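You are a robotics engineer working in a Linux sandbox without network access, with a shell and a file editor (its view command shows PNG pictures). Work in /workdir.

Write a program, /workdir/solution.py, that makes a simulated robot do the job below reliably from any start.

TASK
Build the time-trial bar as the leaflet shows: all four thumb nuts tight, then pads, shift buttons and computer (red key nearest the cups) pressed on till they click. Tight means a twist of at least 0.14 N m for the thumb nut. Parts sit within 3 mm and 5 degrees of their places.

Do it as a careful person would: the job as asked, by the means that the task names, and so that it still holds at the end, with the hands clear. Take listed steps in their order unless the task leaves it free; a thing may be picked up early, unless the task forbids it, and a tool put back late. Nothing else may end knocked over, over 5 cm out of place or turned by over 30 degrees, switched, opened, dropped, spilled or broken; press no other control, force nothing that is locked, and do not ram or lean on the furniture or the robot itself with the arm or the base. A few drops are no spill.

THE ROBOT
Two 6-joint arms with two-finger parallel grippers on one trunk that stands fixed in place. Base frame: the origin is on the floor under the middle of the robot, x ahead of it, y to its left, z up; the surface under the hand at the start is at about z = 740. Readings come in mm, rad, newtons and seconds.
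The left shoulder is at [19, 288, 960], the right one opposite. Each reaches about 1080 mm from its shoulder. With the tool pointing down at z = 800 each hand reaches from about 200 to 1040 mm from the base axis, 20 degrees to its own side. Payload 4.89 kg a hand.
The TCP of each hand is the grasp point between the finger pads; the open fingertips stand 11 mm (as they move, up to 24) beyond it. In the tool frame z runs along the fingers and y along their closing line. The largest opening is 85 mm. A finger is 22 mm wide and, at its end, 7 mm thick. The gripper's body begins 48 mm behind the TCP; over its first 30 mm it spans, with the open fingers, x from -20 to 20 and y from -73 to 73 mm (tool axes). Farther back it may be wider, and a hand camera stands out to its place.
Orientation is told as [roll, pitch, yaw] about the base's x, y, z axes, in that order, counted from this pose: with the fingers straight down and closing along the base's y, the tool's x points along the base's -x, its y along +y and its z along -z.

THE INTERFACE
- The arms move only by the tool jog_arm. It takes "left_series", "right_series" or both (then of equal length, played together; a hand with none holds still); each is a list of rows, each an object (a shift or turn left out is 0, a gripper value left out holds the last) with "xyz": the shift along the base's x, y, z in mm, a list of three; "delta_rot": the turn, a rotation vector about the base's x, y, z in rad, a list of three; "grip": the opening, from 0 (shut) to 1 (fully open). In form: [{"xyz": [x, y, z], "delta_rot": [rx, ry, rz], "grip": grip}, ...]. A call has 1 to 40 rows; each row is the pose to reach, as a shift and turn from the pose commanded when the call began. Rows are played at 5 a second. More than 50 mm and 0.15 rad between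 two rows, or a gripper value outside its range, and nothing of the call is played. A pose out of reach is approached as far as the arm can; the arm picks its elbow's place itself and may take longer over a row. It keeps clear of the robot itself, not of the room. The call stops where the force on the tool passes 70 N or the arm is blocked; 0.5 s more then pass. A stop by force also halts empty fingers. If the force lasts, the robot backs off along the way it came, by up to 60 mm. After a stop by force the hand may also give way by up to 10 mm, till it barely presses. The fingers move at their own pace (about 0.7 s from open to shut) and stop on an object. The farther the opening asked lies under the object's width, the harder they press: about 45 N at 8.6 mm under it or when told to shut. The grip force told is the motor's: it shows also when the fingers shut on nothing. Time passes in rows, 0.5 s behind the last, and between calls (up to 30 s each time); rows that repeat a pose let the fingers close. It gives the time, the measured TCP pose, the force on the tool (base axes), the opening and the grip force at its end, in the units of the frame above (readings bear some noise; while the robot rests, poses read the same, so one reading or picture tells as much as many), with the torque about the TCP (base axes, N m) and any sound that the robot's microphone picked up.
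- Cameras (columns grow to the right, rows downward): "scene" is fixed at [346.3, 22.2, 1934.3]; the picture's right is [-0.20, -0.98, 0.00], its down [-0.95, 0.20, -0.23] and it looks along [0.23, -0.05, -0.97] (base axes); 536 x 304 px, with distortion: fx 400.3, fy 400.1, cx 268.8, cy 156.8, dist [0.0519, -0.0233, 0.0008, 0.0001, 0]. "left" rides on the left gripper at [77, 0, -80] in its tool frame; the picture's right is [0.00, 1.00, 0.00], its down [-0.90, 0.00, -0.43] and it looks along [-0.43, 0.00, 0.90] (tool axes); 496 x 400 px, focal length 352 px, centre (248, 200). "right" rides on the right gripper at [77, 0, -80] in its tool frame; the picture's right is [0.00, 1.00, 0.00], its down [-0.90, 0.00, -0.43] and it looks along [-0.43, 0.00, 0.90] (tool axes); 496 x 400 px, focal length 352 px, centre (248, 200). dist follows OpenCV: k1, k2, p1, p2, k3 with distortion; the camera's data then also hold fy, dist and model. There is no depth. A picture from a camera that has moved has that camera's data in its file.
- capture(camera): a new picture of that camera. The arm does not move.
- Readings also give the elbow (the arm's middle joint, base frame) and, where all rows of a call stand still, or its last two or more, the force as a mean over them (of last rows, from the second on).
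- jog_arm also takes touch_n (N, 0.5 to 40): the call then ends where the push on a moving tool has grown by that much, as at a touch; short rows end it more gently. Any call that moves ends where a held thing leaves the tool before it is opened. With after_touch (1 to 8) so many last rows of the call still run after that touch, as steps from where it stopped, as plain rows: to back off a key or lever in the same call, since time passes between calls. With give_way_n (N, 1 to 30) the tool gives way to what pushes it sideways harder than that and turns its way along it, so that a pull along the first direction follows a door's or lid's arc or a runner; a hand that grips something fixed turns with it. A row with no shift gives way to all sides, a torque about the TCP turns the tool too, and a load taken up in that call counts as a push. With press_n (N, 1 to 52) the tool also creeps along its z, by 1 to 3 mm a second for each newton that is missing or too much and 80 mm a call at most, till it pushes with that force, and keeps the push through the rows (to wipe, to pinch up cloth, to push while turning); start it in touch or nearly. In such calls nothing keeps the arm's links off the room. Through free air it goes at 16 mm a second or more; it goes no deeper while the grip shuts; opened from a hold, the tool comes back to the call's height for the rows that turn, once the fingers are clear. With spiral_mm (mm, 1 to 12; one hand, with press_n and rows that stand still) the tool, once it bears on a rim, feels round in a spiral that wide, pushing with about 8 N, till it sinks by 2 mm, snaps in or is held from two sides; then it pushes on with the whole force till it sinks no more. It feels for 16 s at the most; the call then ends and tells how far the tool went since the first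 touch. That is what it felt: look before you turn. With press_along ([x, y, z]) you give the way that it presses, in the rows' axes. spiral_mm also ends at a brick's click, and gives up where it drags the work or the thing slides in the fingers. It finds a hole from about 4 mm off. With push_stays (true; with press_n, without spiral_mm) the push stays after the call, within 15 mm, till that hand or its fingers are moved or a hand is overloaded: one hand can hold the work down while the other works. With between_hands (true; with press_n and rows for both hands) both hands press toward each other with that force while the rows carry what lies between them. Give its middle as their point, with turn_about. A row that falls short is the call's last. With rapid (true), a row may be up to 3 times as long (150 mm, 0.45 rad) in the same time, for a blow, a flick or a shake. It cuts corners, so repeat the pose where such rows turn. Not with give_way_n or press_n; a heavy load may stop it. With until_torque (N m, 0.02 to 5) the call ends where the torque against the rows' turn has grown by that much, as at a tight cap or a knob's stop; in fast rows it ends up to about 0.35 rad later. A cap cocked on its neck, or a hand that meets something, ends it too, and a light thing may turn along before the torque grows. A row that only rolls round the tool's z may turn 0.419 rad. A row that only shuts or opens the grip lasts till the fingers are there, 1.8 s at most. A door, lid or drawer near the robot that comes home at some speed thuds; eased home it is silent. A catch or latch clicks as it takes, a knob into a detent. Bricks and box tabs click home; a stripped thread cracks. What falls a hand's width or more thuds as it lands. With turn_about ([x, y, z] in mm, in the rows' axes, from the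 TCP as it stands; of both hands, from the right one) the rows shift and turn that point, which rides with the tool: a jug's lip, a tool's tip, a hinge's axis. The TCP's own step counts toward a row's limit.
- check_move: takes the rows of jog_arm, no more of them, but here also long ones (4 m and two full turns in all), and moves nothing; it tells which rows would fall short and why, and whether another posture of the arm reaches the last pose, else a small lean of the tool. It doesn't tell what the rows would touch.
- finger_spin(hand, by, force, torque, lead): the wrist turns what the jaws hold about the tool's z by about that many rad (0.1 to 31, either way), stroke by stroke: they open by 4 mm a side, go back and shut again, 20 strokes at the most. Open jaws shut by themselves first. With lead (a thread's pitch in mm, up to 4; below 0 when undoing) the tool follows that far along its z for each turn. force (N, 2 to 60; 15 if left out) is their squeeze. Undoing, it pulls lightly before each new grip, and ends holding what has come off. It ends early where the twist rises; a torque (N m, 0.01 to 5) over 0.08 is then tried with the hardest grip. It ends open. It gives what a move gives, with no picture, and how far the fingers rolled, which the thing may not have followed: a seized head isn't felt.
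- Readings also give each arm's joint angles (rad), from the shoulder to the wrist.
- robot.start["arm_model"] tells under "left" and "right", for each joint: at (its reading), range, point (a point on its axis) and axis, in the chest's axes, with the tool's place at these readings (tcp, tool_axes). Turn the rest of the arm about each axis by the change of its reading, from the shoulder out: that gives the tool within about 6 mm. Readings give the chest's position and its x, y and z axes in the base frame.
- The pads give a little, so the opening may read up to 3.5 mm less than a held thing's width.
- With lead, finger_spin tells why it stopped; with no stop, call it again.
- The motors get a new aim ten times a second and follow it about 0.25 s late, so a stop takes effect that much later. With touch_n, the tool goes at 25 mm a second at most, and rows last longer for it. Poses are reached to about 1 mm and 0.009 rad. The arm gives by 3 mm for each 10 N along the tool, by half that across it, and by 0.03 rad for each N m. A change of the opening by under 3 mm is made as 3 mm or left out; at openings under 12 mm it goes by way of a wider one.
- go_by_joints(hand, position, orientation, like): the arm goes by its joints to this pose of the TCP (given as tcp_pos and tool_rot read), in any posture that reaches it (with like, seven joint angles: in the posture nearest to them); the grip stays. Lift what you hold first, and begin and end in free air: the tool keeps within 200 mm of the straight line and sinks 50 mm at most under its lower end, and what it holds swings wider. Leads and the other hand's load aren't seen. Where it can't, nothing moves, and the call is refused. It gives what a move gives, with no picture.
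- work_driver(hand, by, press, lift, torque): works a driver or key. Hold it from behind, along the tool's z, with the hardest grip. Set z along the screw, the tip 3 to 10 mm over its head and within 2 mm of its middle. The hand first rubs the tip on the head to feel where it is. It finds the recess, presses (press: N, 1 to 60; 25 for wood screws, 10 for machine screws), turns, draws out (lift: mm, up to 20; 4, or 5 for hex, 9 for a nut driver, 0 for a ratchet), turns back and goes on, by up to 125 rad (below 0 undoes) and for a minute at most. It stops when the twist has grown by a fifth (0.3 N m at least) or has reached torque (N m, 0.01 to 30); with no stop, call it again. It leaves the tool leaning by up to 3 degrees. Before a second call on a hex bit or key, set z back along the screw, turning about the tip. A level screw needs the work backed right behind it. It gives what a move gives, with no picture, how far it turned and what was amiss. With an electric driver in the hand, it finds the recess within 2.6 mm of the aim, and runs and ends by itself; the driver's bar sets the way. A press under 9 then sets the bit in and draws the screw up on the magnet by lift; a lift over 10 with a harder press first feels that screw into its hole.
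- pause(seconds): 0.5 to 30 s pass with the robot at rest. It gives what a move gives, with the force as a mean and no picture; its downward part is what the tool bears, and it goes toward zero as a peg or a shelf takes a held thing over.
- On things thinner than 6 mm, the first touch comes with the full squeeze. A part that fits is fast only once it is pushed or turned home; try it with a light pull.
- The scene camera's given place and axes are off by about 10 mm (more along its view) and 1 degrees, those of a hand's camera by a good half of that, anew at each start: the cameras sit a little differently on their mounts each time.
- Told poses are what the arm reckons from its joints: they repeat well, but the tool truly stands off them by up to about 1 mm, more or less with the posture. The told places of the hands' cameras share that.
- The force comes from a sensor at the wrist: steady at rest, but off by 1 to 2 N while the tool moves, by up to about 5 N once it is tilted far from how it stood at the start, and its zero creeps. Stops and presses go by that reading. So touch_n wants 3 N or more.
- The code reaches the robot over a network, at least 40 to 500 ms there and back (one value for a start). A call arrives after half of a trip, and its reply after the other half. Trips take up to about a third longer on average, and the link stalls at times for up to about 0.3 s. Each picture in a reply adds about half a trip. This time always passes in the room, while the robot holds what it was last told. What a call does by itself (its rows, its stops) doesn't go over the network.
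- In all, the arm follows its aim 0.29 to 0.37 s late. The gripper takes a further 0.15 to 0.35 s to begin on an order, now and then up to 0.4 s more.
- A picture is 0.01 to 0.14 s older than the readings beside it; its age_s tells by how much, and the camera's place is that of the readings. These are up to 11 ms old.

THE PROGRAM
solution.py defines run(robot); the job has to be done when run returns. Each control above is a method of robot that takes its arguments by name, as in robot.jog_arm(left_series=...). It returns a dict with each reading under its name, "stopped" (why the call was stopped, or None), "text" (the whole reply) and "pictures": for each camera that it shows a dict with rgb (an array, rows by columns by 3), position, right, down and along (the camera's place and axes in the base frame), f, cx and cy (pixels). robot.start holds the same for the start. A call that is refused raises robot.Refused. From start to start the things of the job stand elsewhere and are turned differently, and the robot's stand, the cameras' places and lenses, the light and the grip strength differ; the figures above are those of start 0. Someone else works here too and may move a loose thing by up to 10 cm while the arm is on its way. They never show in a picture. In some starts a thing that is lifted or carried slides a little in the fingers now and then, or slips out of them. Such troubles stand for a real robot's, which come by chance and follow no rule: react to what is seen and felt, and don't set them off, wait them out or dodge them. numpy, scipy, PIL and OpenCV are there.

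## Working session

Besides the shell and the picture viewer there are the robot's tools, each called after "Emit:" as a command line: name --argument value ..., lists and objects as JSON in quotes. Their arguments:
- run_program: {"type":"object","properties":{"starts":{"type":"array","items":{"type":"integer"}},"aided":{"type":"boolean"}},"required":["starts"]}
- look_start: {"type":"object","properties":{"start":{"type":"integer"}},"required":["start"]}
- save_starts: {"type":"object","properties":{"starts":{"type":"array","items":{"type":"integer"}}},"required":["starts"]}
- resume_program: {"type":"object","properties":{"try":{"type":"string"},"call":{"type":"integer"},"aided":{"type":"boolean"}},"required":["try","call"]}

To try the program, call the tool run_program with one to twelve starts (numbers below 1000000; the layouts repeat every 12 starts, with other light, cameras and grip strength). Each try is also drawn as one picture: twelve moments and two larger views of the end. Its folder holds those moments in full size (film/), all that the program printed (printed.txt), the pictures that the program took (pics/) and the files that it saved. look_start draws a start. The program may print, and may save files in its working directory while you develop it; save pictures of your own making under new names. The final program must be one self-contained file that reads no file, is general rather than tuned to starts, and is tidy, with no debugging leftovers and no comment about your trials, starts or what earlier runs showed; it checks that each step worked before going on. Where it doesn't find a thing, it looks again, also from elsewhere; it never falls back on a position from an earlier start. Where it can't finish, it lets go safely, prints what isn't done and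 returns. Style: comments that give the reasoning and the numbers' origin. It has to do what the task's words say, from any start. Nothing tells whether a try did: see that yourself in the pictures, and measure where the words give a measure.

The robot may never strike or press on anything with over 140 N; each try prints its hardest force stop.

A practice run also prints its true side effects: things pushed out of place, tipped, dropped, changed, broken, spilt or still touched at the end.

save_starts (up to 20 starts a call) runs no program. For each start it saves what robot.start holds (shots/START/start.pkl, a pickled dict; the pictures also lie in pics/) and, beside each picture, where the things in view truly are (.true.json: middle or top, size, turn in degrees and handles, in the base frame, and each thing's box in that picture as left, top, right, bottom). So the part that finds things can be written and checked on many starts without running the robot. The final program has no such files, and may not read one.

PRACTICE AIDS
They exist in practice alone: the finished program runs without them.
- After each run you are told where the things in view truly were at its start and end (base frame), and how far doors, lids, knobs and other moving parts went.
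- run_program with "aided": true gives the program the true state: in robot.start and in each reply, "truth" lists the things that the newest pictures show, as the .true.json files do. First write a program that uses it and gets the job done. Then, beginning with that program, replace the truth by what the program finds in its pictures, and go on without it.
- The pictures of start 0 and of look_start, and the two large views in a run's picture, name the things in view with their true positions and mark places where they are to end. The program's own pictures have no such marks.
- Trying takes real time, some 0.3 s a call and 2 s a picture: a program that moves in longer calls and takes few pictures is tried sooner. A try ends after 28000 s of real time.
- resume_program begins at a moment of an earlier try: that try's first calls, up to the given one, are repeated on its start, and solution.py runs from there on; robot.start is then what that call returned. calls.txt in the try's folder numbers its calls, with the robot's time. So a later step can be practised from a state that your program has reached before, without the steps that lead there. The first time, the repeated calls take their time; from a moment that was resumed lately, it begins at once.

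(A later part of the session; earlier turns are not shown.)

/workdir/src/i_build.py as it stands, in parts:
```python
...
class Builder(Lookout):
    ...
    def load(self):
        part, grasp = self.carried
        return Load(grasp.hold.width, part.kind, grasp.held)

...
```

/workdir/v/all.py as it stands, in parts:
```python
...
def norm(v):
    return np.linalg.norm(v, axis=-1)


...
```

```bash
cd /workdir && sed -n 301,570p src/i_build.py
```

```text
        self.check_hold()
        part, where = self.let_go(free)
        note("  set down", where)
        if part.fell:
            part.lose(where[:3, 3])
        else:
            part.pose = flat(*where[:2, 3], TABLE_Z, yaw_of(where))
        self.draw_back(arm)

    def set_aside(self, part, winding=False):
        """Moves a part to where it is easy to take. Returns False if no hand can get at it."""
        spots = self.spots(part, part.middle)
        # What the hand can't stand upright in one go, it turns by a good half, to fall over the right way.
        half = part.kind.lying(Rotation.from_rotvec(0.55 * tilt_of(part.pose) * unit(np.cross(
            part.pose[2, :3], (0, 0, 1)) + (0, 1e-3, 0))).apply(-part.pose[2, :3]))
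        for places in [spots] + [[spot @ half for spot in spots]] * int(tilt_of(part.pose) > 0.1):
            grasp = best_grasp(self.spaces(part), part.kind, part.pose,
                               lambda arm, hold, held: None if self.spot_for(arm, part, places, hold, held) is None else 0, winding=winding)
            note("set aside", part.kind.name, part.pose, len(spots), grasp is not None)
            if grasp:
                if self.take(part, grasp):
                    self.set_down(places)
                return True
        return False

    def drag(self, part):
        """Slides a part out of a corner. Returns False if no fingertip can get at it."""
        plan = plan_drag(self.spaces(part), part.kind, part.pose)
        note("drag", part.kind.name, part.pose, plan and (plan[0].name, plan[2], plan[3]))
        if plan is None:
            return False
        (arm, outside, over, by, back), before = plan, part.pose
        arm.balks.append(over)      # if the part is still there next time, this way was no good
        if self.inspect(arm, part, outside):
            outside, over = (shifted(tool, (part.pose - before)[:3, 3]) for tool in (outside, over))
            free = self.reach_in(arm, outside, over, 0)
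            arm.play([shifted(over, (0, 0, -z)) for z in range(1, 8)], touch_n=4)
            arm.play([arm.aim] * 4 + arm.rows_through([shifted(arm.aim, by)], 3), press_n=8, press_along=[0, 0, -1])
            note("  dragged", inv(shifted(over, by)) @ arm.tool, arm.read("force") - free, arm.reading["stopped"])
            part.pose = shifted(part.pose, by)
            arm.travel(arm.rows_through([shifted(over, by), shifted(over, by + back)], 6))
        return True

    def work_free(self, part):
        """Does one thing towards making a part easy to take. Returns False if there is none."""
        if self.set_aside(part) or self.shut_in(part) and (self.set_aside(part, winding=True) or self.drag(part)):
            return True
        skin = apply(part.pose, part.kind.skin)
        gaps = {other: Obstacles([(other.kind.shape, other.pose)]).distance(skin, 90)
                for other in self.scene.loose() if other is not part}
        return any(self.set_aside(other) for other in sorted(gaps, key=gaps.get) if gaps[other] < 90) or self.drag(part)

    # ---- Mounting ----

    def line_up(self, seat, turned):
        """Brings the part 3 mm over its entry, by pictures that show it together with the stand."""
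        part, grasp = self.carried
        arm, kind, stand = grasp.arm, part.kind, grasp.arm.stand
        over, planned = at_height(turned, kind.entry + 3), grasp.held
        for look in range(4):
            view = self.measure_hold()
            others = [(kind.shape, view.tool @ grasp.held)] + self.scene.built(arm)[1:]
            stand = fit(STAND, arm.stand, [view], others, freedom=(1, 1, 0.5, 0.002, 0.002, 0.003), reaches=(4, 2, 1.5))[0]
            off = inv(stand @ over) @ view.tool @ grasp.held
            note("  line up", off, "stand", inv(arm.stand @ over) @ stand @ over)
            keep(view, [(kind.shape, view.tool @ grasp.held), (STAND, stand)], "lineup")
            if not close(planned, grasp.held, 3, 0.06) and self.seat_turn(arm, kind, seat, grasp.hold, grasp.held) is None:
                raise Trouble(f"the {kind.name} has slid too far in the fingers")
            if look and norm(off[:2, 3]) < 0.4 and close(np.eye(4), off, 1.5, 0.02):
                break
            arm.exactly(stand @ over @ inv(grasp.held))
        return stand

    def height(self, stand):
        """How high the underside of the held part is on the stand."""
        grasp = self.carried[1]
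        return (inv(stand) @ grasp.arm.tool @ grasp.held)[2, 3]

    def lower(self, stand, seat):
        """Lowers the part till it bears, feeling for the way in if it catches. Returns whether it is in."""
        part, grasp = self.carried
        arm, kind = grasp.arm, part.kind
        start, height = arm.aim, self.height(stand)
        # Slowly where it may meet something, as a stop takes 0.3 s.
        levels = [*np.arange(height - 1.3, kind.entry - 3, -1.3), *np.arange(kind.entry - 3, seat[2, 3] + 3, -4)]
        levels += [*np.arange(min(seat[2, 3] + 3, levels[-1] - 1.3), seat[2, 3] - 5, -1.3)]
        arm.play([shifted(start, (0, 0, z - height)) for z in levels], touch_n=TOUCH)
        self.check_hold()
        note("  lowered", self.height(stand) - seat[2, 3], arm.read("force"), arm.heard)
        if self.height(stand) > seat[2, 3] + kind.proud or kind.fastening == "screw":
            arm.play([arm.aim] * 3, press_n=12, spiral_mm=3, press_along=[0, 0, -1])
            self.check_hold()
            note("  felt", self.height(stand) - seat[2, 3], arm.read("force"), arm.reading["stopped"], arm.heard)
        return self.height(stand) <= seat[2, 3] + kind.proud

    def spin(self, arm, way, torque):
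        """Spins the nut between the fingers down (way 1) or up (-1). Returns why that ended, and how far it went."""
        rolled = 0.0
        for _ in range(5):
            reading = arm.call("finger_spin", hand=arm.name, by=31 * way, lead=PITCH * way, torque=torque)
            rolled += abs(reading["fingers rolled"])
            note("  spin", rolled, arm.tool[2, 3] - TABLE_Z, reading["stopped"], arm.heard)
            if reading["stopped"]:
                break
        return reading["stopped"] or "", rolled

    def screw_tight(self, arm):
        """Returns whether the nut came tight at the end of its thread. If not, it is in the fingers again."""
        why, rolled = self.spin(arm, 1, TIGHT)
        if "twist" in why and rolled > RUN_DOWN:
            return True
        self.spin(arm, -1, 3 * TIGHT)
        arm.grip(0)
        self.check_hold()
        return False

    def press_till_click(self, arm):
        """Push fits take up to 45 N; no more is used than this one needs."""
        def clicked():
            return "click" in arm.heard or "snap" in arm.heard

        for force in range(12, 53, 8):
            if not clicked():
                arm.play([arm.aim] * 6, press_n=force, press_along=[0, 0, -1])
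                note("  press", force, self.height(arm.stand), arm.read("force"), arm.heard)
        return clicked()

    def fasten(self, free):
        part, grasp = self.carried
        if part.kind.fastening == "screw":
            grasp.arm.relax(free)
            return self.screw_tight(grasp.arm)
        return part.kind.fastening == "stack" or self.press_till_click(grasp.arm)

    def sits(self, arm, part):
        """Whether a part shows on its seat, from where the hand is or else from two other sides."""
        kind, where, views = part.kind, arm.stand @ part.seat, []
        for _ in range(3):
            views += self.look_at([arm], kind.shape, where, part, 200, views) if views else [arm.look()]
            belief, fitted = examine(kind.shape, kind.colour, where, views[-1:], self.scene.built(arm, part), (2, 2, 2, 0.02, 0.02, 0.03))
            note("  seated", belief, inv(where) @ fitted)
            keep(views[-1], [(kind.shape, fitted)], "seated")
            if belief > 0.25:
                return True
        return False

    def put_on(self, seat, turned):
        part, grasp = self.carried
        arm, kind = grasp.arm, part.kind
        self.carry(arm.stand @ at_height(turned, kind.hover) @ inv(grasp.held))
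        for _ in range(3):
            stand = self.line_up(seat, turned)
            free, arm.heard = arm.read("force"), ""
            if self.lower(stand, turned) and self.fasten(free):
                break
            arm.relax(free)
            arm.travel(arm.rows_through([shifted(arm.aim, (0, 0, kind.entry + 8 - self.height(stand)))], 5))
        else:
            raise Trouble(f"the {kind.name} doesn't go home on its seat")
        note("  let go", inv(stand @ turned) @ arm.tool @ grasp.held)
        self.let_go(free)
        self.draw_back(arm)
        part.seat = seat
        if not self.sits(arm, part):
            part.seat, part.fell = None, True
            part.lose(arm.tool[:3, 3])
            raise Trouble(f"the {kind.name} doesn't show on its seat")

    def lift_clear(self, arm):
        """Takes the hand straight out and up, as a part that it has let fall may lie anywhere close by."""
        space, load = self.scene.space(arm), self.load() if self.carried else Load(arm.gap)
        way = space.way_out(arm.aim, load, [[(0, 0, 0)]] + (lifts if self.carried else backwards)(arm.aim))
        top = way and space.rise(way[-1], load, OVERHEAD)
        if way and not close(arm.aim, top, 1, 0.01) and arm.reaches([*way, top]):
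            arm.travel(arm.rows_through([*way, way[-1], top], 15))

    def recover(self):
        """Gets the hand free and empty after something went wrong."""
        arm = self.busy
        if self.carried:
            part, grasp = self.carried
            arm.grip(0)
            part.fell |= not grasp.hold.fits(arm.gap)
            grasp.hold = grasp.hold._replace(width=arm.gap)
            if arm.gap < SHUT:
                note("  DROPPED", part.kind.name, inv(arm.stand) @ arm.tool)
                part.lose(arm.tool[:3, 3])
                self.carried = None
        if arm:
            self.lift_clear(arm)
        if self.carried:
            self.set_down(self.spots(self.carried[0], arm.tool[:3, 3]))

    def mount(self, kind, seat):
        """One try at filling a seat, or at what has to be done first. Returns whether it is filled."""
        scene = self.scene
        for part in scene.missing():
            if part.pose is None and (part.last is not None or part.kind is kind and not scene.loose(kind)):
                self.hunt(part)
        if not scene.loose(kind):
            raise Trouble(f"no {kind.name} is to be found")
        place = apply(self.arms[0].stand, seat[:3, 3] * [1, 5, 1])
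        parts = sorted(scene.loose(kind), key=lambda part: norm(part.middle - place))
        options = ((part, self.seating_grasp(kind, seat, self.spaces(part), part.pose)) for part in parts)
        part, grasp = next((option for option in options if option[1]), (parts[0], None))
        # What this step would shut in is fetched out while that can still be done.
        if any(self.shut_in(other, [(kind, seat)]) and self.work_free(other) for other in scene.loose() if other is not part):
            return False
        if grasp:
            turned = self.seat_turn(grasp.arm, kind, seat, grasp.hold, grasp.held)[1]
            if self.take(part, grasp):
                self.put_on(seat, turned)
        elif not any(self.work_free(each) for each in parts):
            # What is in the way may have been moved since it was seen.
            for part in parts:
                self.inspect(self.arms_for(part.middle)[0], part)
            raise Trouble(f"no hand can get at the {kind.name}")
        return part.seat is seat

    def fill(self, kind, seat):
        for _ in range(ATTEMPTS):
            try:
                self.recover()
                if self.mount(kind, seat):
                    return
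            except Trouble as trouble:
                print(f"Trying again: {trouble}.")
                note("  TROUBLE", trouble, self.busy and (self.busy.tool, self.busy.gap, self.busy.read("force")))
        raise Trouble(f"the {kind.name} could not be mounted")

    def build(self):
        self.survey()
        for kind in KINDS:
            for seat in kind.seats:
                if not any(part.seat is seat for part in self.scene.parts):
                    note("STEP", kind.name, seat[:3, 3])
                    checkpoint(self)
                    self.fill(kind, seat)

    def put_down_here(self):
        """The last resort for a part in the hand: straight down till it bears."""
        if self.carried:
            free = self.busy.read("force")
            self.busy.play(self.busy.rows_through([at_height(self.busy.aim, TABLE_Z)], 4), touch_n=4)
            self.let_go(free)
            self.draw_back(self.busy)

    def withdraw(self):
        if self.busy:
            self.park(self.busy)


def run(robot):
    builder = Builder(robot)
    for stage in (builder.build, builder.recover, builder.put_down_here, builder.withdraw):
        try:
            stage()
        except Trouble as trouble:
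            print(f"Given up: {trouble}.")
    left = [part.kind.name for part in builder.scene.parts if part.seat is None]
    print(f"Not mounted: {', '.join(left)}." if left else "The bar is built.")
```

```bash
cd /workdir && cat exp_drop.py && cat > t60.py <<'E'
import pickle,numpy as np
np.set_printoptions(precision=1,suppress=True,linewidth=170)
for s in (50,51,54,57):
    D=pickle.load(open(f'runs/028_start{s}/drops.pkl','rb'))
    print(s,len(D))
    if s==50: print(D[0].keys(), D[0]['truth'][:2] if isinstance(D[0]['truth'],list) else D[0]['truth'])
E
python t60.py
```

```text
import sys; sys.path.insert(0,'/workdir')
from dev import *
import dev
def run(robot):
    b=Builder(Rec(robot));b.survey();sc=b.scene;rng=np.random.default_rng(int(abs(b.arms[0].stand[0,3]*100)));checkpoint(b);out=[]
    todo=sorted(sc.loose(),key=lambda p:rng.random())
    for part in todo:
        try:
            kind=part.kind
            if part.pose is None or (kind.name=='extension' and norm(part.pose[:2,3]-(532,85))<20): continue
            seat=kind.seats[rng.integers(len(kind.seats))]
            g=b.seating_grasp(kind,seat,b.spaces(part),part.pose)
            if g is None: continue
            turned=b.seat_turn(g.arm,kind,seat,g.hold,g.held)[1]
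            if not b.take(part,g): continue
            g=b.carried[1];arm=g.arm
            rows=next(sc.space(arm).routes(arm.stand@at_height(turned,kind.hover)@inv(g.held),b.load()))
            k=int(rng.integers(1,max(2,len(rows)-4)))
            R=arm.as_rows(rows[:min(len(rows),k+5)]);R[k]['grip']=min(1,(g.hold.width+12)/85);arm.jog(R)
            b.carried=None;part.lose(arm.tool[:3,3]);part.fell=True;at=arm.tool
            robot.pause(seconds=1.5);b.lift_clear(arm);views=[];truths={}
            for _ in range(4):
                views+=b.look_at(b.arms_for(part.last),kind.shape,pose(part.last),None,340,views)
                for t in b.arms[0].robot.last.get('truth') or []: truths[tuple(t['centre'])]=t
            note('DROP',kind.name,k,len(rows),at)
            out.append(dict(kind=kind.name,at=at,last=part.last,state=state(b),views=[(v.arm.name,v.told,v.gap,v.rgb) for v in views],truth=list(truths.values())))
            part.last=None;pickle.dump(out,open('drops.pkl','wb'))
        except (Trouble,StopIteration) as e:
            note('TROUBLE',e)
            try: b.recover()
            except Trouble as e: note('TROUBLE2',e);break
50 11
dict_keys(['kind', 'at', 'last', 'state', 'views', 'truth']) [{'name': 'tall red riser', 'centre': [448.0, 157.0, 750.0], 'size': [28.0, 84.0, 20.0], 'yaw': 12.0, 'tilt': 0, 'foot_top_z': [740.0, 760.0]}, {'name': 'tall red riser', 'centre': [416.0, -21.0, 750.0], 'size': [28.0, 84.0, 20.0], 'yaw': -33.0, 'tilt': 180, 'foot_top_z': [740.0, 760.0]}]
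51 13
54 13
57 15
```

```bash
cd /workdir && cat > t60.py <<'E'
import pickle,numpy as np
np.set_printoptions(precision=0,suppress=True,linewidth=170)
NM={'tall red riser':'red riser','short silver riser':'silver riser','blue bridge':'bridge','bar extension':'extension','white arm cup':'cup','thumb nut':'thumb nut','grey arm pad':'pad','orange shift button':'shift button','bike computer':'computer'}
for s in (50,51,54,57):
    D=pickle.load(open(f'runs/028_start{s}/drops.pkl','rb'))
    seen=[]
    for i,d in enumerate(D):
        S=d['state']['stand'][0]
        ts=[t for t in d['truth'] if NM.get(t['name'])==d['kind']]
        known=[T[:3,3] for T,_,_ in d['state']['parts'] if T is not None]
        ts=[t for t in ts if not any(np.linalg.norm(np.array(t['centre'][:2])-k[:2])<8 for k in known) and not any(np.linalg.norm(np.array(t['centre'])-q)<3 for q in seen)]
        ts.sort(key=lambda t:np.linalg.norm(np.array(t['centre'][:2])-d['at'][:2,3]))
        if ts:
            t=ts[0];seen.append(np.array(t['centre']))
            print(s,i,d['kind'],'h',int(d['at'][2,3]-740),'at',(np.linalg.inv(S)@d['at'])[:2,3],'->',(np.linalg.inv(S)@np.r_[t['centre'],1])[:3],'dist',int(np.linalg.norm(np.array(t['centre'][:2])-d['at'][:2,3])),'tilt',t.get('tilt'),t.get('foot_top_z'))
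        else: print(s,i,d['kind'],'h',int(d['at'][2,3]-740),'at',(np.linalg.inv(S)@d['at'])[:2,3],'NOT IN VIEW')
E
python t60.py
```

```text
50 0 red riser h 192 at [-8. 20.] -> [-135.  -87.   10.] dist 164 tilt 180 [740.0, 760.0]
50 1 cup h 210 at [-50.  -9.] -> [-172.  158.   10.] dist 207 tilt 0 [740.0, 759.0]
50 2 thumb nut h 182 at [ -46. -218.] NOT IN VIEW
50 3 cup h 187 at [-125. -137.] NOT IN VIEW
50 4 pad h 192 at [ 69. 153.] NOT IN VIEW
50 5 bridge h 210 at [ 87. -17.] NOT IN VIEW
50 6 shift button h 230 at [119.  75.] NOT IN VIEW
50 7 computer h 209 at [ 168. -100.] NOT IN VIEW
50 8 silver riser h 187 at [  40. -119.] NOT IN VIEW
50 9 pad h 198 at [ 19. -12.] NOT IN VIEW
50 10 silver riser h 186 at [-48. 149.] NOT IN VIEW
51 0 computer h 186 at [111. -65.] NOT IN VIEW
51 1 thumb nut h 173 at [ -80. -102.] -> [-134. -219.   10.] dist 128 tilt 0 [744.0, 756.0]
51 2 thumb nut h 194 at [-22.  55.] -> [ -9. 143.  10.] dist 89 tilt 90 [738.0, 762.0]
51 3 silver riser h 184 at [  98. -277.] -> [ 132. -400.    6.] dist 127 tilt 0 [740.0, 750.0]
51 4 thumb nut h 190 at [-8. 40.] -> [-81. -19.   6.] dist 93 tilt 180 [740.0, 752.0]
51 5 pad h 181 at [ -22. -192.] -> [ -48. -321.   10.] dist 131 tilt 0 [740.0, 761.0]
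51 6 red riser h 176 at [110. 186.] -> [111. 223.  10.] dist 37 tilt 180 [740.0, 760.0]
51 7 red riser h 173 at [ -95. -237.] -> [-149. -347.   11.] dist 122 tilt 0 [740.0, 760.0]
51 8 bridge h 210 at [110.  -4.] -> [135.  -6.   6.] dist 25 tilt 0 [740.0, 752.0]
51 9 shift button h 232 at [70. 44.] -> [ 23. 108.  12.] dist 79 tilt 90 [738.0, 765.0]
51 10 cup h 185 at [-189.  109.] -> [-234.  173.   10.] dist 77 tilt 0 [740.0, 759.0]
51 11 pad h 203 at [ -1. -55.] -> [-12.  93.  88.] dist 148 tilt 10 [810.0, 846.0]
51 12 thumb nut h 184 at [-51. 262.] -> [-96. 387.   5.] dist 132 tilt 0 [740.0, 752.0]
54 0 cup h 210 at [ -31. -117.] -> [ -29. -260.   10.] dist 142 tilt 0 [740.0, 759.0]
54 1 shift button h 263 at [170.  55.] NOT IN VIEW
54 2 thumb nut h 183 at [-130.   28.] -> [-187.   59.    6.] dist 65 tilt 0 [740.0, 752.0]
54 3 thumb nut h 178 at [-87. -75.] -> [-122. -279.   10.] dist 207 tilt 90 [739.0, 761.0]
54 4 thumb nut h 194 at [ 22. -55.] -> [-83. 114.  10.] dist 199 tilt 90 [740.0, 760.0]
54 5 silver riser h 165 at [-118. -179.] -> [-177. -243.    5.] dist 87 tilt 0 [740.0, 750.0]
54 6 silver riser h 170 at [-96. 143.] -> [-189.  239.    5.] dist 133 tilt 0 [740.0, 750.0]
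54 7 thumb nut h 210 at [-37. -78.] -> [-14. -38.  16.] dist 47 tilt 180 [750.0, 762.0]
54 8 bridge h 209 at [44.  0.] -> [123.  -6.  10.] dist 79 tilt 5 [736.0, 764.0]
54 9 shift button h 212 at [134.  88.] -> [-63.  36.  11.] dist 202 tilt 90 [738.0, 765.0]
54 10 red riser h 194 at [-0. 55.] -> [ 125. -160.   10.] dist 248 tilt 0 [740.0, 760.0]
54 11 computer h 174 at [ 128. -136.] NOT IN VIEW
54 12 pad h 266 at [200. 217.] -> [199. 251.  10.] dist 33 tilt 0 [740.0, 761.0]
57 0 bridge h 192 at [44. -0.] -> [150. -24.   6.] dist 108 tilt 0 [740.0, 752.0]
57 1 extension h 184 at [  99. -176.] -> [ 151. -279.   42.] dist 116 tilt 0 [736.0, 828.0]
57 2 thumb nut h 178 at [  -7. -110.] NOT IN VIEW
57 3 cup h 174 at [ -34. -222.] NOT IN VIEW
57 4 computer h 186 at [116. -65.] NOT IN VIEW
57 5 shift button h 210 at [  7. -12.] NOT IN VIEW
57 6 thumb nut h 189 at [14.  1.] NOT IN VIEW
57 7 cup h 190 at [ 91. 176.] NOT IN VIEW
57 8 pad h 171 at [  66. -245.] NOT IN VIEW
57 9 thumb nut h 186 at [-32. -23.] NOT IN VIEW
57 10 shift button h 244 at [160.  11.] NOT IN VIEW
57 11 red riser h 191 at [-25. -78.] NOT IN VIEW
57 12 thumb nut h 193 at [-22. -55.] NOT IN VIEW
57 13 silver riser h 178 at [  46. -188.] NOT IN VIEW
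57 14 extension h 209 at [ 33. -37.] NOT IN VIEW
```

```bash
cd /workdir && cat > t61.py <<'E'
import pickle,numpy as np
for s in (50,51,54,57):
    D=pickle.load(open(f'runs/028_start{s}/drops.pkl','rb'))
    print(s,[(d['kind'][:6],len(d['views']),len(d['truth'])) for d in D])
D=pickle.load(open(f'runs/028_start57/drops.pkl','rb'))
for t in D[3]['truth']: print(t)
E
python t61.py; ls runs/028_start57 | head -20; grep -v UNREACH runs/028_start57/log.txt | cut -c1-150 | grep -E "DROP|TROUB" | head -20
```

```text
50 [('red ri', 4, 16), ('cup', 4, 16), ('thumb ', 4, 0), ('cup', 4, 0), ('pad', 4, 0), ('bridge', 4, 0), ('shift ', 4, 0), ('comput', 4, 0), ('silver', 4, 0), ('pad', 4, 0), ('silver', 4, 0)]
51 [('comput', 4, 16), ('thumb ', 4, 16), ('thumb ', 4, 16), ('silver', 4, 16), ('thumb ', 4, 16), ('pad', 4, 16), ('red ri', 4, 16), ('red ri', 4, 16), ('bridge', 4, 16), ('shift ', 4, 16), ('cup', 4, 16), ('pad', 4, 16), ('thumb ', 4, 16)]
54 [('cup', 4, 16), ('shift ', 4, 16), ('thumb ', 4, 16), ('thumb ', 4, 16), ('thumb ', 4, 16), ('silver', 4, 16), ('silver', 4, 16), ('thumb ', 4, 16), ('bridge', 4, 16), ('shift ', 4, 16), ('red ri', 4, 16), ('comput', 4, 16), ('pad', 4, 16)]
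57 [('bridge', 4, 16), ('extens', 4, 17), ('thumb ', 4, 0), ('cup', 4, 0), ('comput', 4, 0), ('shift ', 4, 0), ('thumb ', 4, 0), ('cup', 4, 0), ('pad', 4, 0), ('thumb ', 4, 0), ('shift ', 4, 0), ('red ri', 4, 0), ('thumb ', 4, 0), ('silver', 4, 0), ('extens', 4, 0)]
calls.txt
cp104.pkl
drops.pkl
film
film.png
k0107_inspect.jpg
k0519_inspect.jpg
k0734_inspect.jpg
k0761_inspect.jpg
k1183_inspect.jpg
k1521_inspect.jpg
k1738_inspect.jpg
k1894_inspect.jpg
k2248_inspect.jpg
k2574_inspect.jpg
k3125_inspect.jpg
k3460_inspect.jpg
k3718_inspect.jpg
k4319_inspect.jpg
k4790_inspect.jpg
[516 229s] DROP bridge 3 8 [645.06  13.86 932.63] [180.     0.63 179.83]
[731 292s] DROP extension 2 14 [ 699.16 -161.59  924.06] [179.71   0.11 175.82]
[758 330s] DROP thumb nut 2 9 [593.87 -95.84 918.45] [-179.71   -0.11  178.4 ]
[1180 410s] DROP cup 2 11 [ 567.08 -207.52  914.99] [165.62  -0.17 177.14]
[1493 484s] DROP computer 8 15 [716.62 -50.91 926.62] [-179.89    0.23 -175.99]
[1735 549s] DROP shift button 2 12 [607.51   1.88 950.66] [-179.89   11.92 -179.89]
[1891 610s] DROP thumb nut 7 15 [614.97  14.81 929.55] [180.    -0.11 158.11]
[2242 686s] DROP cup 5 16 [691.48 190.03 930.14] [-165.62    0.23 -145.39]
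[2569 762s] DROP pad 2 13 [ 666.63 -230.7   911.35] [ 179.77    0.   -167.68]
[3119 864s] DROP thumb nut 3 9 [568.3   -8.69 926.78] [-180.     0.  -178.4]
[3455 949s] DROP shift button 7 14 [760.52  25.4  984.09] [ 179.89    0.   -175.59]
[3715 1022s] DROP red riser 4 10 [575.62 -64.11 931.36] [179.89  -0.11 173.7 ]
[4316 1118s] DROP thumb nut 6 11 [578.74 -40.63 933.39] [-179.83    0.   -180.  ]
[4785 1199s] DROP silver riser 7 16 [ 646.6  -173.3   918.55] [-180.     -0.06  179.2 ]
[5033 1274s] DROP extension 19 28 [633.44 -22.98 949.95] [-179.89    0.   -172.78]
```

Emit:
run_program --starts '[63,65,66,71]'

```text
start 63: the program ran to its end; ended at 2247 s after 1020 calls; force stops 0; side effects: none; picture: runs/030_start63/film.png
truly, at the start (base frame, mm): tall red riser middle [886.0, 309.0, 750.0], turned -126.0 degrees; tall red riser middle [395.0, -535.0, 750.0], turned 70.0 degrees; short silver riser middle [594.0, 431.0, 745.0], turned -147.0 degrees; short silver riser middle [759.0, -563.0, 745.0], turned -169.0 degrees; blue bridge middle [730.0, -92.0, 746.0], turned -89.0 degrees; bar extension middle [596.0, 79.0, 782.0], turned -95.0 degrees; bar extension middle [675.0, -283.0, 782.0], turned -132.0 degrees; white arm cup middle [359.0, 100.0, 750.0], turned -106.0 degrees; white arm cup middle [454.0, -265.0, 750.0], turned 1.0 degrees; thumb nut middle [516.0, 318.0, 746.0], turned 130.0 degrees; thumb nut middle [781.0, 138.0, 746.0], turned -98.0 degrees; grey arm pad middle [573.0, 215.0, 750.0], turned 148.0 degrees; orange shift button middle [658.0, 15.0, 752.0], turned 24.0 degrees; thumb nut middle [503.0, -93.0, 746.0], turned 141.0 degrees; thumb nut middle [450.0, -378.0, 746.0], turned 109.0 degrees;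 grey arm pad middle [544.0, -485.0, 750.0], turned 112.0 degrees
truly, at the end (base frame, mm): tall red riser middle [600.0, -140.0, 830.0], turned 90.0 degrees; short silver riser middle [600.0, -140.0, 845.0], turned 90.0 degrees; blue bridge middle [633.0, -85.0, 856.0], turned -90.0 degrees; bar extension middle [664.0, -30.0, 900.0], turned -90.0 degrees; bar extension middle [664.0, -140.0, 900.0], turned -90.0 degrees; white arm cup middle [601.0, -30.0, 880.0], turned -90.0 degrees; white arm cup middle [601.0, -141.0, 880.0], turned -90.0 degrees; grey arm pad middle [601.0, -30.0, 884.0], turned 90.0 degrees; orange shift button middle [772.0, -140.0, 949.0], turned -77.0 degrees; grey arm pad middle [601.0, -141.0, 884.0], turned 90.0 degrees; orange shift button middle [772.0, -30.0, 949.0], turned 126.0 degrees; bike computer middle [692.0, -85.0, 867.0], turned -90.0 degrees
Trying again: the left arm was stopped: stopped in row 10 (left hand): the held thing left the tool; the commanded pose is now the measured one.
Trying again: the left hand met something on its way in.
Trying again: the right hand met something on its way in.
Trying again: the left hand met something on its way in.
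Trying again: the right hand met something on its way in.
Trying again: the right hand met something on its way in.
Trying again: the left hand met something on its way in.
The bar is built.

start 65: the program ran to its end; ended at 1569 s after 804 calls; force stops 0; side effects: none; picture: runs/030_start65/film.png
truly, at the start (base frame, mm): tall red riser middle [867.0, 447.0, 750.0], turned -139.0 degrees; tall red riser middle [536.0, -319.0, 750.0], turned -150.0 degrees; short silver riser middle [835.0, 93.0, 745.0], turned -12.0 degrees; short silver riser middle [1031.0, -415.0, 745.0], turned -21.0 degrees; blue bridge middle [880.0, -83.0, 746.0], turned 95.0 degrees; bar extension middle [650.0, 156.0, 782.0], turned 97.0 degrees; bar extension middle [819.0, -276.0, 782.0], turned -77.0 degrees; white arm cup middle [615.0, 287.0, 750.0], turned 69.0 degrees; white arm cup middle [582.0, -145.0, 750.0], turned 116.0 degrees; thumb nut middle [796.0, 318.0, 746.0], turned -84.0 degrees; thumb nut middle [652.0, 63.0, 746.0], turned -91.0 degrees; grey arm pad middle [897.0, 239.0, 750.0], turned 161.0 degrees; orange shift button middle [1083.0, 238.0, 752.0], turned -133.0 degrees; thumb nut middle [679.0, -3.0, 746.0], turned 92.0 degrees; thumb nut middle [664.0, -336.0, 746.0], turned -5.0 degrees; grey arm pad middle [812.0, -419.0, 750.0], turned -67.0 degrees
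truly, at the end (base frame, mm): tall red riser middle [751.0, 20.0, 830.0], turned -90.0 degrees; blue bridge middle [783.0, -35.0, 856.0], turned -90.0 degrees; bar extension middle [814.0, 20.0, 900.0], turned -90.0 degrees; bar extension middle [814.0, -90.0, 900.0], turned -90.0 degrees; white arm cup middle [751.0, 20.0, 880.0], turned 90.0 degrees; white arm cup middle [750.0, -91.0, 880.0], turned 90.0 degrees; thumb nut middle [728.0, 20.0, 880.0], turned -42.0 degrees; thumb nut middle [652.0, 63.0, 746.0], turned -91.0 degrees; grey arm pad middle [897.0, 239.0, 750.0], turned 161.0 degrees; orange shift button middle [1083.0, 238.0, 752.0], turned -133.0 degrees; thumb nut middle [679.0, -3.0, 746.0], turned 92.0 degrees; thumb nut middle [728.0, -90.0, 880.0], turned -6.0 degrees; grey arm pad middle [812.0, -419.0, 750.0], turned -67.0 degrees; orange shift button middle [684.0, -139.0, 752.0], turned 143.0 degrees; bike computer middle [704.0, -405.0, 749.0], turned -52.0 degrees
Trying again: the fingers didn't shut on the thumb nut.
Trying again: the left hand met something on its way in.
Trying again: the left hand met something on its way in.
Trying again: the left hand met something on its way in.
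Trying again: the left hand met something on its way in.
Trying again: the right hand met something on its way in.
Trying again: the left hand met something on its way in.
Trying again: the right hand met something on its way in.
Trying again: the left hand met something on its way in.
Trying again: the right hand met something on its way in.
Trying again: the left hand met something on its way in.
Trying again: the right hand met something on its way in.
Trying again: the left hand met something on its way in.
Trying again: the right hand met something on its way in.
Trying again: the left hand met something on its way in.
Given up: the thumb nut could not be mounted.
Not mounted: thumb nut, thumb nut, pad, pad, shift button, shift button, computer.

start 66: the program ran to its end; ended at 1964 s after 845 calls; force stops 0; side effects: none; picture: runs/030_start66/film.png
truly, at the start (base frame, mm): tall red riser middle [683.0, 335.0, 750.0], turned 82.0 degrees; tall red riser middle [713.0, -506.0, 750.0], turned -178.0 degrees; short silver riser middle [507.0, 147.0, 745.0], turned 37.0 degrees; short silver riser middle [515.0, -335.0, 745.0], turned -107.0 degrees; blue bridge middle [836.0, -98.0, 746.0], turned -90.0 degrees; bar extension middle [724.0, 140.0, 782.0], turned -67.0 degrees; bar extension middle [718.0, -273.0, 782.0], turned -102.0 degrees; white arm cup middle [775.0, 436.0, 750.0], turned 41.0 degrees; white arm cup middle [688.0, -389.0, 750.0], turned -8.0 degrees; thumb nut middle [629.0, -14.0, 746.0], turned -74.0 degrees; thumb nut middle [508.0, -24.0, 746.0], turned -51.0 degrees; grey arm pad middle [959.0, 274.0, 750.0], turned 9.0 degrees; orange shift button middle [792.0, 45.0, 752.0], turned -175.0 degrees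; thumb nut middle [632.0, -175.0, 746.0], turned -162.0 degrees; thumb nut middle [485.0, -422.0, 746.0], turned -43.0 degrees; grey arm pad middle [796.0, -498.0, 750.0], turned 166.0 degrees
truly, at the end (base frame, mm): tall red riser middle [700.0, -140.0, 830.0], turned -90.0 degrees; tall red riser middle [700.0, -30.0, 830.0], turned -90.0 degrees; short silver riser middle [700.0, -30.0, 845.0], turned 91.0 degrees; short silver riser middle [700.0, -140.0, 845.0], turned -90.0 degrees; blue bridge middle [733.0, -85.0, 856.0], turned -90.0 degrees; bar extension middle [764.0, -30.0, 900.0], turned -90.0 degrees; bar extension middle [763.0, -140.0, 900.0], turned -90.0 degrees; white arm cup middle [700.0, -141.0, 880.0], turned -90.0 degrees; white arm cup middle [701.0, -30.0, 880.0], turned -90.0 degrees; grey arm pad middle [700.0, -141.0, 884.0], turned 90.0 degrees; orange shift button middle [872.0, -140.0, 949.0], turned -174.0 degrees; grey arm pad middle [701.0, -30.0, 884.0], turned 90.0 degrees; orange shift button middle [872.0, -31.0, 949.0], turned -84.0 degrees; bike computer middle [792.0, -85.0, 867.0], turned -90.0 degrees
Trying again: the fingers didn't shut on the cup.
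The bar is built.

start 71: the program ran to its end; ended at 1791 s after 741 calls; force stops 0; side effects: none; picture: runs/030_start71/film.png
truly, at the start (base frame, mm): tall red riser middle [546.0, 392.0, 750.0], turned -103.0 degrees; tall red riser middle [477.0, -541.0, 750.0], turned 65.0 degrees; short silver riser middle [453.0, 477.0, 745.0], turned -142.0 degrees; short silver riser middle [752.0, -547.0, 745.0], turned -90.0 degrees; blue bridge middle [712.0, 75.0, 746.0], turned 24.0 degrees; bar extension middle [658.0, 225.0, 782.0], turned -93.0 degrees; bar extension middle [444.0, -158.0, 782.0], turned 73.0 degrees; white arm cup middle [609.0, 307.0, 750.0], turned -94.0 degrees; white arm cup middle [482.0, -383.0, 750.0], turned -155.0 degrees; thumb nut middle [541.0, 71.0, 746.0], turned -53.0 degrees; thumb nut middle [492.0, 171.0, 746.0], turned 42.0 degrees; grey arm pad middle [651.0, 438.0, 750.0], turned -30.0 degrees; orange shift button middle [795.0, 336.0, 752.0], turned -57.0 degrees; thumb nut middle [532.0, -6.0, 746.0], turned -173.0 degrees; thumb nut middle [580.0, -259.0, 746.0], turned -119.0 degrees; grey arm pad middle [927.0, -403.0, 750.0], turned -140.0 degrees
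truly, at the end (base frame, mm): tall red riser middle [600.0, -90.0, 830.0], turned 90.0 degrees; short silver riser middle [600.0, -90.0, 845.0], turned -90.0 degrees; blue bridge middle [633.0, -36.0, 856.0], turned -90.0 degrees; bar extension middle [664.0, 19.0, 900.0], turned -90.0 degrees; bar extension middle [664.0, -90.0, 900.0], turned -90.0 degrees; white arm cup middle [601.0, 19.0, 880.0], turned -90.0 degrees; white arm cup middle [600.0, -91.0, 880.0], turned -90.0 degrees; grey arm pad middle [600.0, -91.0, 884.0], turned -90.0 degrees; orange shift button middle [772.0, 19.0, 949.0], turned -72.0 degrees; grey arm pad middle [601.0, 19.0, 884.0], turned -90.0 degrees; orange shift button middle [772.0, -90.0, 949.0], turned 68.0 degrees; bike computer middle [692.0, -36.0, 867.0], turned -90.0 degrees
The bar is built.
```

```bash
cd /workdir && cat lg.sh && for s in 63 65 66 71; do echo $s $(grep -c UNREACH runs/030_start$s/log.txt); done; grep -n "STEP thumb" runs/030_start65/log.txt; awk '/STEP thumb/{n++} n>=3' runs/030_start65/log.txt | grep -v -E "rss|UNREACH" | cut -c1-210 | head -60
```

```text
#!/bin/bash
# compact view of a run's log
grep -E "TROUBLE|SLID|DROPPED|MOVED|drag|confirm|press|spin|felt|set aside|stand (l|r)" runs/$1/log.txt | sed 's/stopped in row [0-9]* ([a-z]* hand)://; s/; the commanded.*//; s/the twist at the wrist rose.*/TW/' | cut -c1-190
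63 0
65 0
66 0
71 0
159:[415 707s] STEP thumb nut [-22.  55. 134.]
176:[450 925s] STEP thumb nut [-22. -55. 134.]
201:[505 1163s] STEP thumb nut [ 22.  55. 134.]
[505 1163s] STEP thumb nut [ 22.  55. 134.]
[513 1177s]   inspect thumb nut 1.00 [ 0.76 -0.38 -0.83] [-0.   -0.02  6.78]
[513 1177s]   take thumb nut left hold[0, 0, 7] tilt 0.02 room 7.59 1
[524 1192s]   inspect thumb nut 1.00 [ 0.48 -0.13 -0.51] [ 0.   -0.01  3.56]
[527 1194s]   inspect thumb nut 0.97 [ 0.49 -0.2  -0.58] [  0.    -0.01 -17.7 ]
[527 1194s]   TROUBLE the left hand met something on its way in [641.54  -3.62 853.  ] [ 179.8    -0.08 -179.74] 85.00 [ 1.  -0.4  0.1]
[532 1201s]   inspect thumb nut 1.00 [-0.18 -0.15 -0.52] [-0.   -0.01 -5.1 ]
[532 1201s]   take thumb nut left hold[0, 0, 7] tilt 0.01 room 7.59 1
[543 1215s]   inspect thumb nut 1.00 [ 0.58 -0.12 -0.42] [-0.   -0.01  0.98]
[546 1218s]   inspect thumb nut 0.98 [ 0.14  0.15 -0.58] [ 0.   -0.01 -0.41]
[546 1218s]   TROUBLE the left hand met something on its way in [641.92  -3.07 852.8 ] [ 179.85   -0.45 -179.79] 85.00 [ 0.8 -0.4 -0.3]
[551 1224s]   inspect thumb nut 0.99 [-0.59 -0.5  -0.42] [-0.02 -0.02 -5.43]
[551 1224s]   take thumb nut left hold[0, 0, 7] tilt 0.03 room 7.59 1
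[562 1238s]   inspect thumb nut 1.00 [ 0.31 -0.68 -0.31] [-0.   -0.01  4.66]
[565 1239s]   inspect thumb nut 0.96 [ 0.08 -0.83 -0.2 ] [ 0.   -0.    8.32]
[565 1239s]   TROUBLE the left hand met something on its way in [626.85  49.55 912.63] [-179.77    0.02  135.25] 85.00 [ 0.8 -0.5 -0.2]
[570 1244s]   inspect thumb nut 1.00 [ 0.01 -0.35 -0.24] [-0.01 -0.01 -1.75]
[570 1244s]   take thumb nut left hold[0, 0, 7] tilt 0.06 room 7.58 1
[581 1260s]   inspect thumb nut 1.00 [ 0.25  0.24 -0.18] [-0.01 -0.   -1.09]
[584 1262s]   inspect thumb nut 0.94 [-0.1   0.1  -0.16] [-0.  -0.   2.9]
[584 1262s]   TROUBLE the left hand met something on its way in [627.11  48.29 911.18] [179.95   0.13 135.21] 85.00 [ 0.4 -0.2 -1. ]
[592 1277s]   inspect thumb nut 1.00 [ 0.31  1.51 -0.3 ] [-0.01 -0.01 -6.09]
[592 1277s]   take thumb nut right hold[0, 0, 7] tilt 0.04 room 7.58 1
[603 1289s]   inspect thumb nut 1.00 [ 0.87 -0.09 -0.27] [ 0.01 -0.01  2.46]
[606 1292s]   inspect thumb nut 0.98 [ 1.05  0.41 -0.39] [-0.   -0.01  0.87]
[606 1292s]   TROUBLE the right hand met something on its way in [642.69  -3.72 851.55] [ 179.97   -0.12 -179.93] 85.00 [-0.3  0.5  1.8]
[613 1306s]   inspect thumb nut 1.00 [-0.93  0.22 -0.1 ] [ 0.   -0.02  1.85]
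[613 1306s]   take thumb nut left hold[0, 0, 7] tilt 0.04 room 7.58 1
[624 1319s]   inspect thumb nut 1.00 [ 1.09 -0.43 -0.14] [ 0.01 -0.01  4.08]
[627 1322s]   inspect thumb nut 0.98 [ 0.2   0.41 -0.51] [ -0.01  -0.01 -17.73]
[627 1322s]   TROUBLE the left hand met something on its way in [642.7   -2.29 851.06] [179.67  -0.18 179.93] 85.00 [ 0.3 -0.5 -0.3]
[634 1336s]   inspect thumb nut 0.99 [-1.07 -0.44  0.01] [-0.02 -0.01 -6.08]
[634 1336s]   take thumb nut right hold[0, 0, 7] tilt 0.03 room 7.58 1
[645 1349s]   inspect thumb nut 1.00 [-0.12 -1.27 -0.13] [-0.02 -0.   -4.01]
[648 1351s]   inspect thumb nut 0.98 [-0.48 -1.59 -0.14] [ 0.   -0.    5.64]
[648 1351s]   TROUBLE the right hand met something on its way in [628.16  49.63 911.12] [-179.87   -0.06  135.13] 84.80 [-0.1  0.6  0.4]
[655 1364s]   inspect thumb nut 0.99 [-0.27  1.08  0.15] [-0.01 -0.01  0.14]
[655 1364s]   take thumb nut left hold[0, 0, 7] tilt 0.02 room 7.58 1
[666 1377s]   inspect thumb nut 1.00 [ 0.31 -0.94 -0.04] [-0.01 -0.01 -2.73]
[669 1379s]   inspect thumb nut 0.98 [ 0.13 -0.06 -0.15] [ 0.   -0.01  5.22]
[669 1379s]   TROUBLE the left hand met something on its way in [627.33  47.8  910.28] [-179.92   -0.32  135.09] 85.00 [ 0.6  0.  -0.6]
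[676 1392s]   inspect thumb nut 1.00 [-0.02  1.42 -0.06] [ 0.   -0.01  1.27]
[676 1392s]   take thumb nut right hold[0, 0, 7] tilt 0.07 room 7.58 1
[687 1404s]   inspect thumb nut 1.00 [ 0.73  0.61 -0.05] [ 0.01 -0.01  4.96]
[690 1406s]   inspect thumb nut 0.98 [ 1.22  1.22 -0.32] [-0.   -0.01  4.19]
[690 1406s]   TROUBLE the right hand met something on its way in [644.01  -4.21 850.68] [ 179.97   -0.24 -179.71] 85.00 [-0.4  0.5  0.9]
[695 1414s]   inspect thumb nut 1.00 [-0.7 -2.4 -0.1] [ -0.03   0.   -10.46]
[702 1428s]   inspect thumb nut 1.00 [-0.42  2.06  0.15] [ 0.01 -0.01 -0.33]
[702 1428s]   take thumb nut left hold[0, 0, 7] tilt 0.05 room 7.58 1
[713 1440s]   inspect thumb nut 1.00 [ 0.85  0.48 -0.09] [-0.02  0.   -7.37]
[716 1442s]   inspect thumb nut 1.00 [-0.48  0.17 -0.31] [-0.01 -0.01 -0.79]
[716 1442s]   TROUBLE the left hand met something on its way in [643.64  -2.33 849.91] [ 179.77   -0.22 -179.85] 85.00 [-0.4  0.  -0.4]
[723 1457s]   inspect thumb nut 0.96 [-0.9  -2.14  0.13] [-0.02 -0.01 -4.66]
[723 1457s]   take thumb nut right hold[0, 0, 7] tilt 0.06 room 7.58 1
[734 1471s]   inspect thumb nut 1.00 [ 0.76 -0.13 -0.09] [-0.02 -0.01 -3.58]
[737 1473s]   inspect thumb nut 0.98 [-0.38 -1.88 -0.13] [ 0.   -0.    2.37]
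[737 1473s]   TROUBLE the right hand met something on its way in [628.35  49.23 909.92] [179.88  -0.06 135.18] 84.80 [-0.1  0.5  1.4]
[744 1486s]   inspect thumb nut 1.00 [0.05 0.07 0.04] [ 0.01 -0.01  1.86]
[744 1486s]   take thumb nut left hold[0, 0, 7] tilt 0.07 room 7.58 1
[755 1502s]   inspect thumb nut 1.00 [-0.25 -0.15 -0.02] [-0.   -0.01 -1.53]
```

```bash
cd /workdir && grep -v -E "rss|UNREACH|line up|held|seated|lowered|let go|spin|press|felt" runs/030_start63/log.txt | cut -c1-200 | sed -n 20,110p
```

```text
[96 113s]   found silver riser 0.45 [593.62 430.96 740.38] [  0.     0.02 123.14]
[96 113s]   found thumb nut 0.42 [ 449.93 -378.15  740.12] [0.   0.   4.13]
[96 113s] STEP red riser [ 0. 55. 80.]
[96 113s] set aside extension [531.97  84.65 740.19] [ 0.06  0.05 -5.3 ] 14 False
[96 113s] set aside extension [531.97  84.65 740.19] [ 0.06  0.05 -5.3 ] 14 True
[99 146s]   inspect extension 0.97 [-0.1   0.44  0.13] [ 0.01 -0.   -0.04]
[101 153s] set aside extension [531.91  85.1  740.32] [ 0.06  0.05 -5.34] 14 False
[101 153s] set aside extension [531.91  85.1  740.32] [ 0.06  0.05 -5.34] 14 True
[104 186s]   inspect extension 0.70 [ 0.27 -0.2   0.23] [ 0.   -0.02 -0.01]
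[107 190s]   inspect extension 0.82 [ 0.11 -0.23  0.08] [-0.    0.06  0.04]
[107 190s]   found extension 0.56 [532.06  84.87 740.26] [ 0.03  0.06 -5.31]
[107 190s]   take extension left hold[172.0, 0.0, 70.0] tilt 0.11 room 6.31 4
[114 203s]   gripped 23.20 44.5 [-0.2  0.7 -0.1] [ 0.46 -0.15 -0.12] [-0.18  0.23  0.19]
[120 229s]   set down [497.51 117.09 740.69] [ -0.17   0.17 135.3 ]
[127 241s]   inspect red riser 0.99 [0.07 0.34 0.38] [-0.01 -0.02  0.01]
[127 241s]   take red riser left hold[0.0, 0.0, 10.0] tilt 0.06 room 7.62 1
[134 252s]   gripped 28.10 43.7 [-0.2 -0.1  0.4] [-0.08 -0.05  0.59] [ 0.23 -0.19  0.25]
[145 269s] STEP red riser [  0. -55.  80.]
[152 281s]   inspect red riser 0.97 [-0.05  0.61  0.39] [ 0.   -0.05  0.07]
[152 281s]   take red riser right hold[0.0, 0.0, 10.0] tilt 0.08 room 7.62 1
[159 292s]   gripped 28.10 43.7 [ 0.7 -0.4  0.1] [-0.22  0.18 -0.42] [0.24 0.06 0.29]
[173 313s] STEP silver riser [  0.  55. 100.]
[179 322s]   inspect silver riser 0.96 [ 0.04 -0.06  0.01] [-0.   -0.07  0.06]
[179 322s]   take silver riser right hold[0.0, 0.0, 5.0] tilt 0.07 room 7.62 1
[186 333s]   gripped 28.10 44.1 [-0.6  0.   0.8] [-0.26  0.14 -0.24] [ 0.02  0.05 -0.08]
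[204 356s] STEP silver riser [  0. -55. 100.]
[206 358s] set aside silver riser [593.62 430.96 740.38] [  0.     0.02 123.14] 8 True
[212 370s]   inspect silver riser 0.99 [ 0.39 -0.1  -0.23] [-0.    0.02 -0.06]
[212 370s]   take silver riser left hold[0.0, 0.0, 5.0] tilt 35.98 room 7.62 1
[219 381s]   gripped 28.10 43.8 [0.  0.6 1.9] [-0.49 -0.45  0.07] [-0.35  0.12  0.17]
[224 393s]   set down [602.94 340.06 740.27] [ 0.19 -0.08 44.92]
[231 408s]   inspect silver riser 0.76 [ 0.19 -0.89  0.14] [-0.    0.    0.18]
[231 408s]   take silver riser left hold[0.0, 0.0, 5.0] tilt 12.00 room 7.62 1
[238 418s]   gripped 28.10 43.6 [-0.3  0.7 -0.6] [ 0.18 -0.47 -0.24] [-0.11 -0.09  0.01]
[242 424s]   SLID 0.98 [ 0.68 -0.07  3.67] [-0.02 -0.76  0.01]
[249 435s] STEP bridge [  0.   0. 110.]
[251 437s]   detour 2
[258 455s]   inspect bridge 0.92 [0.18 0.09 0.45] [ 0.02  0.18 -0.02]
[258 455s]   take bridge right hold[45.0, 0.0, 4.0] tilt 0.19 room 7.70 1
[265 465s]   gripped 24.00 43.3 [0.7 0.  0. ] [ 0.    0.02 -0.12] [-0.08  0.04 -0.22]
[281 485s] STEP extension [  0.  55. 118.]
[283 487s] set aside shift button [657.28  14.4  739.91] [-0.01  0.02  5.59] 3 True
[289 500s]   inspect shift button 0.89 [-0.29  0.16  0.33] [ 0.   -0.01  0.2 ]
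[289 500s]   take shift button left hold[0, 0, 15] tilt 11.99 room 4.41 1
[296 509s]   gripped 23.20 43.9 [ 0.2  0.3 -0.3] [-0.35  0.27 -0.24] [0.02 0.21 0.39]
[300 514s]   DROPPED shift button [ 65.36 275.08 150.13] [-179.8   -11.61 -179.82]
[309 524s]   found shift button 0.37 [725.8  226.11 762.01] [179.99   0.01 175.14]
[312 527s]   confirm shift button 0.59 [724.66 226.39 762.26] [-179.99    0.    166.88]
[315 532s]   inspect extension 0.97 [0.37 0.17 0.34] [ 0.02  0.07 -0.14]
[315 532s]   take extension left hold[38.0, 0.0, 6.0] tilt 0.07 room 7.62 1
[322 542s]   gripped 28.10 43.7 [-0.3 -1.4  0.2] [ 0.28 -0.18  0.01] [-0.1  -0.07  0.05]
[342 568s] STEP extension [  0. -55. 118.]
[344 570s] set aside extension [ 627.56 -240.64  739.79] [ -0.12  -0.03 -42.19] 14 True
[350 587s]   inspect extension 0.80 [0.38 0.02 0.14] [ 0.09 -0.03  0.12]
[350 587s]   take extension right hold[172.0, 0.0, 70.0] tilt 0.09 room 7.60 3
[357 597s]   gripped 23.20 43.9 [0.2 0.1 1.2] [-0.18 -0.44 -0.28] [ 0.06 -0.16  0.13]
[362 611s]   set down [ 600.94 -349.66  740.08] [ 0.14 -0.01 -0.21]
[369 620s]   inspect extension 0.96 [-0.28 -0.35  0.68] [0.01 0.09 0.08]
[369 620s]   take extension right hold[38.0, 0.0, 6.0] tilt 0.09 room 6.10 1
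[376 631s]   gripped 28.10 43.6 [-0.1  0.3  0.4] [-0.32  0.04  0.32] [0.13 0.2  0.11]
[387 645s] STEP cup [  0.  55. 130.]
[391 651s]   detour 3
[396 666s]   inspect cup 0.96 [ 0.3   0.18 -0.15] [-0.01 -0.01  0.04]
[396 666s]   take cup left hold[0.0, 39.0, 15.0] tilt 14.41 room 6.23 1
[403 676s]   gripped 2.90 38.6 [0.6 0.1 1.5] [-0.1  -0.12 -0.23] [0.14 0.27 0.07]
[419 695s] STEP cup [  0. -55. 130.]
[421 696s]   detour 2
[427 712s]   inspect cup 0.95 [-0.27  0.17 -0.24] [ 0.04 -0.   -0.02]
[427 712s]   take cup right hold[0.0, 39.0, 15.0] tilt 18.64 room 4.93 1
[434 722s]   gripped 2.90 38.9 [ 0.6  0.1 -0.3] [-0.18  0.19  0.18] [-0.2  0.1  0.1]
[438 729s]   SLID 1.00 [-0.91  0.05  4.17] [-0.54  0.68 -0.13]
[446 739s] STEP thumb nut [-22.  55. 134.]
[454 751s]   inspect thumb nut 0.94 [ 0.25 -0.03 -0.73] [ 0.01 -0.01  6.73]
[454 751s]   take thumb nut left hold[0, 0, 7] tilt 0.01 room 7.59 1
[461 761s]   gripped 19.60 43.7 [ 0.3 -0.5  0.1] [ 0.32 -0.38 -0.01] [-0.11 -0.1  -0.12]
[481 941s] STEP thumb nut [-22. -55. 134.]
[489 954s]   inspect thumb nut 1.00 [ 0.45 -0.22 -0.7 ] [ 0.   -0.02 -9.27]
[489 954s]   take thumb nut right hold[0, 0, 7] tilt 0.02 room 7.59 1
[496 964s]   gripped 19.90 44.1 [-0.3 -0.7  0.1] [ 0.28  0.12 -0.45] [ 0.12 -0.1   0.07]
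[513 1147s] STEP thumb nut [ 22.  55. 134.]
[521 1160s]   inspect thumb nut 0.93 [ 0.58  0.05 -0.62] [ 0.   -0.01 -7.98]
[521 1160s]   take thumb nut left hold[0, 0, 7] tilt 0.01 room 7.59 1
[528 1170s]   gripped 19.60 44.0 [-0.1  0.5 -0.1] [-0.25  0.09 -0.07] [-0.   -0.1   0.08]
[542 1343s] STEP thumb nut [ 22. -55. 134.]
[550 1355s]   inspect thumb nut 0.99 [ 0.92 -0.06 -0.7 ] [  0.01  -0.02 -25.86]
[554 1363s]   detour 3
[559 1377s]   inspect thumb nut 1.00 [-0.06  0.27 -0.57] [ 0.01 -0.01 -0.39]
[559 1377s]   take thumb nut left hold[0, 0, 7] tilt 0.01 room 7.59 1
[570 1389s]   inspect thumb nut 1.00 [ 0.43  0.13 -0.45] [-0.   -0.   -1.88]
[573 1392s]   inspect shift button 1.00 [-0.26  0.    0.18] [-0.   -0.01 -1.6 ]
[573 1392s]   TROUBLE the left hand met something on its way in [359.64 -70.26 859.1 ] [-179.98   -0.07  179.96] 85.00 [ 0.5 -0.5 -0.2]
```

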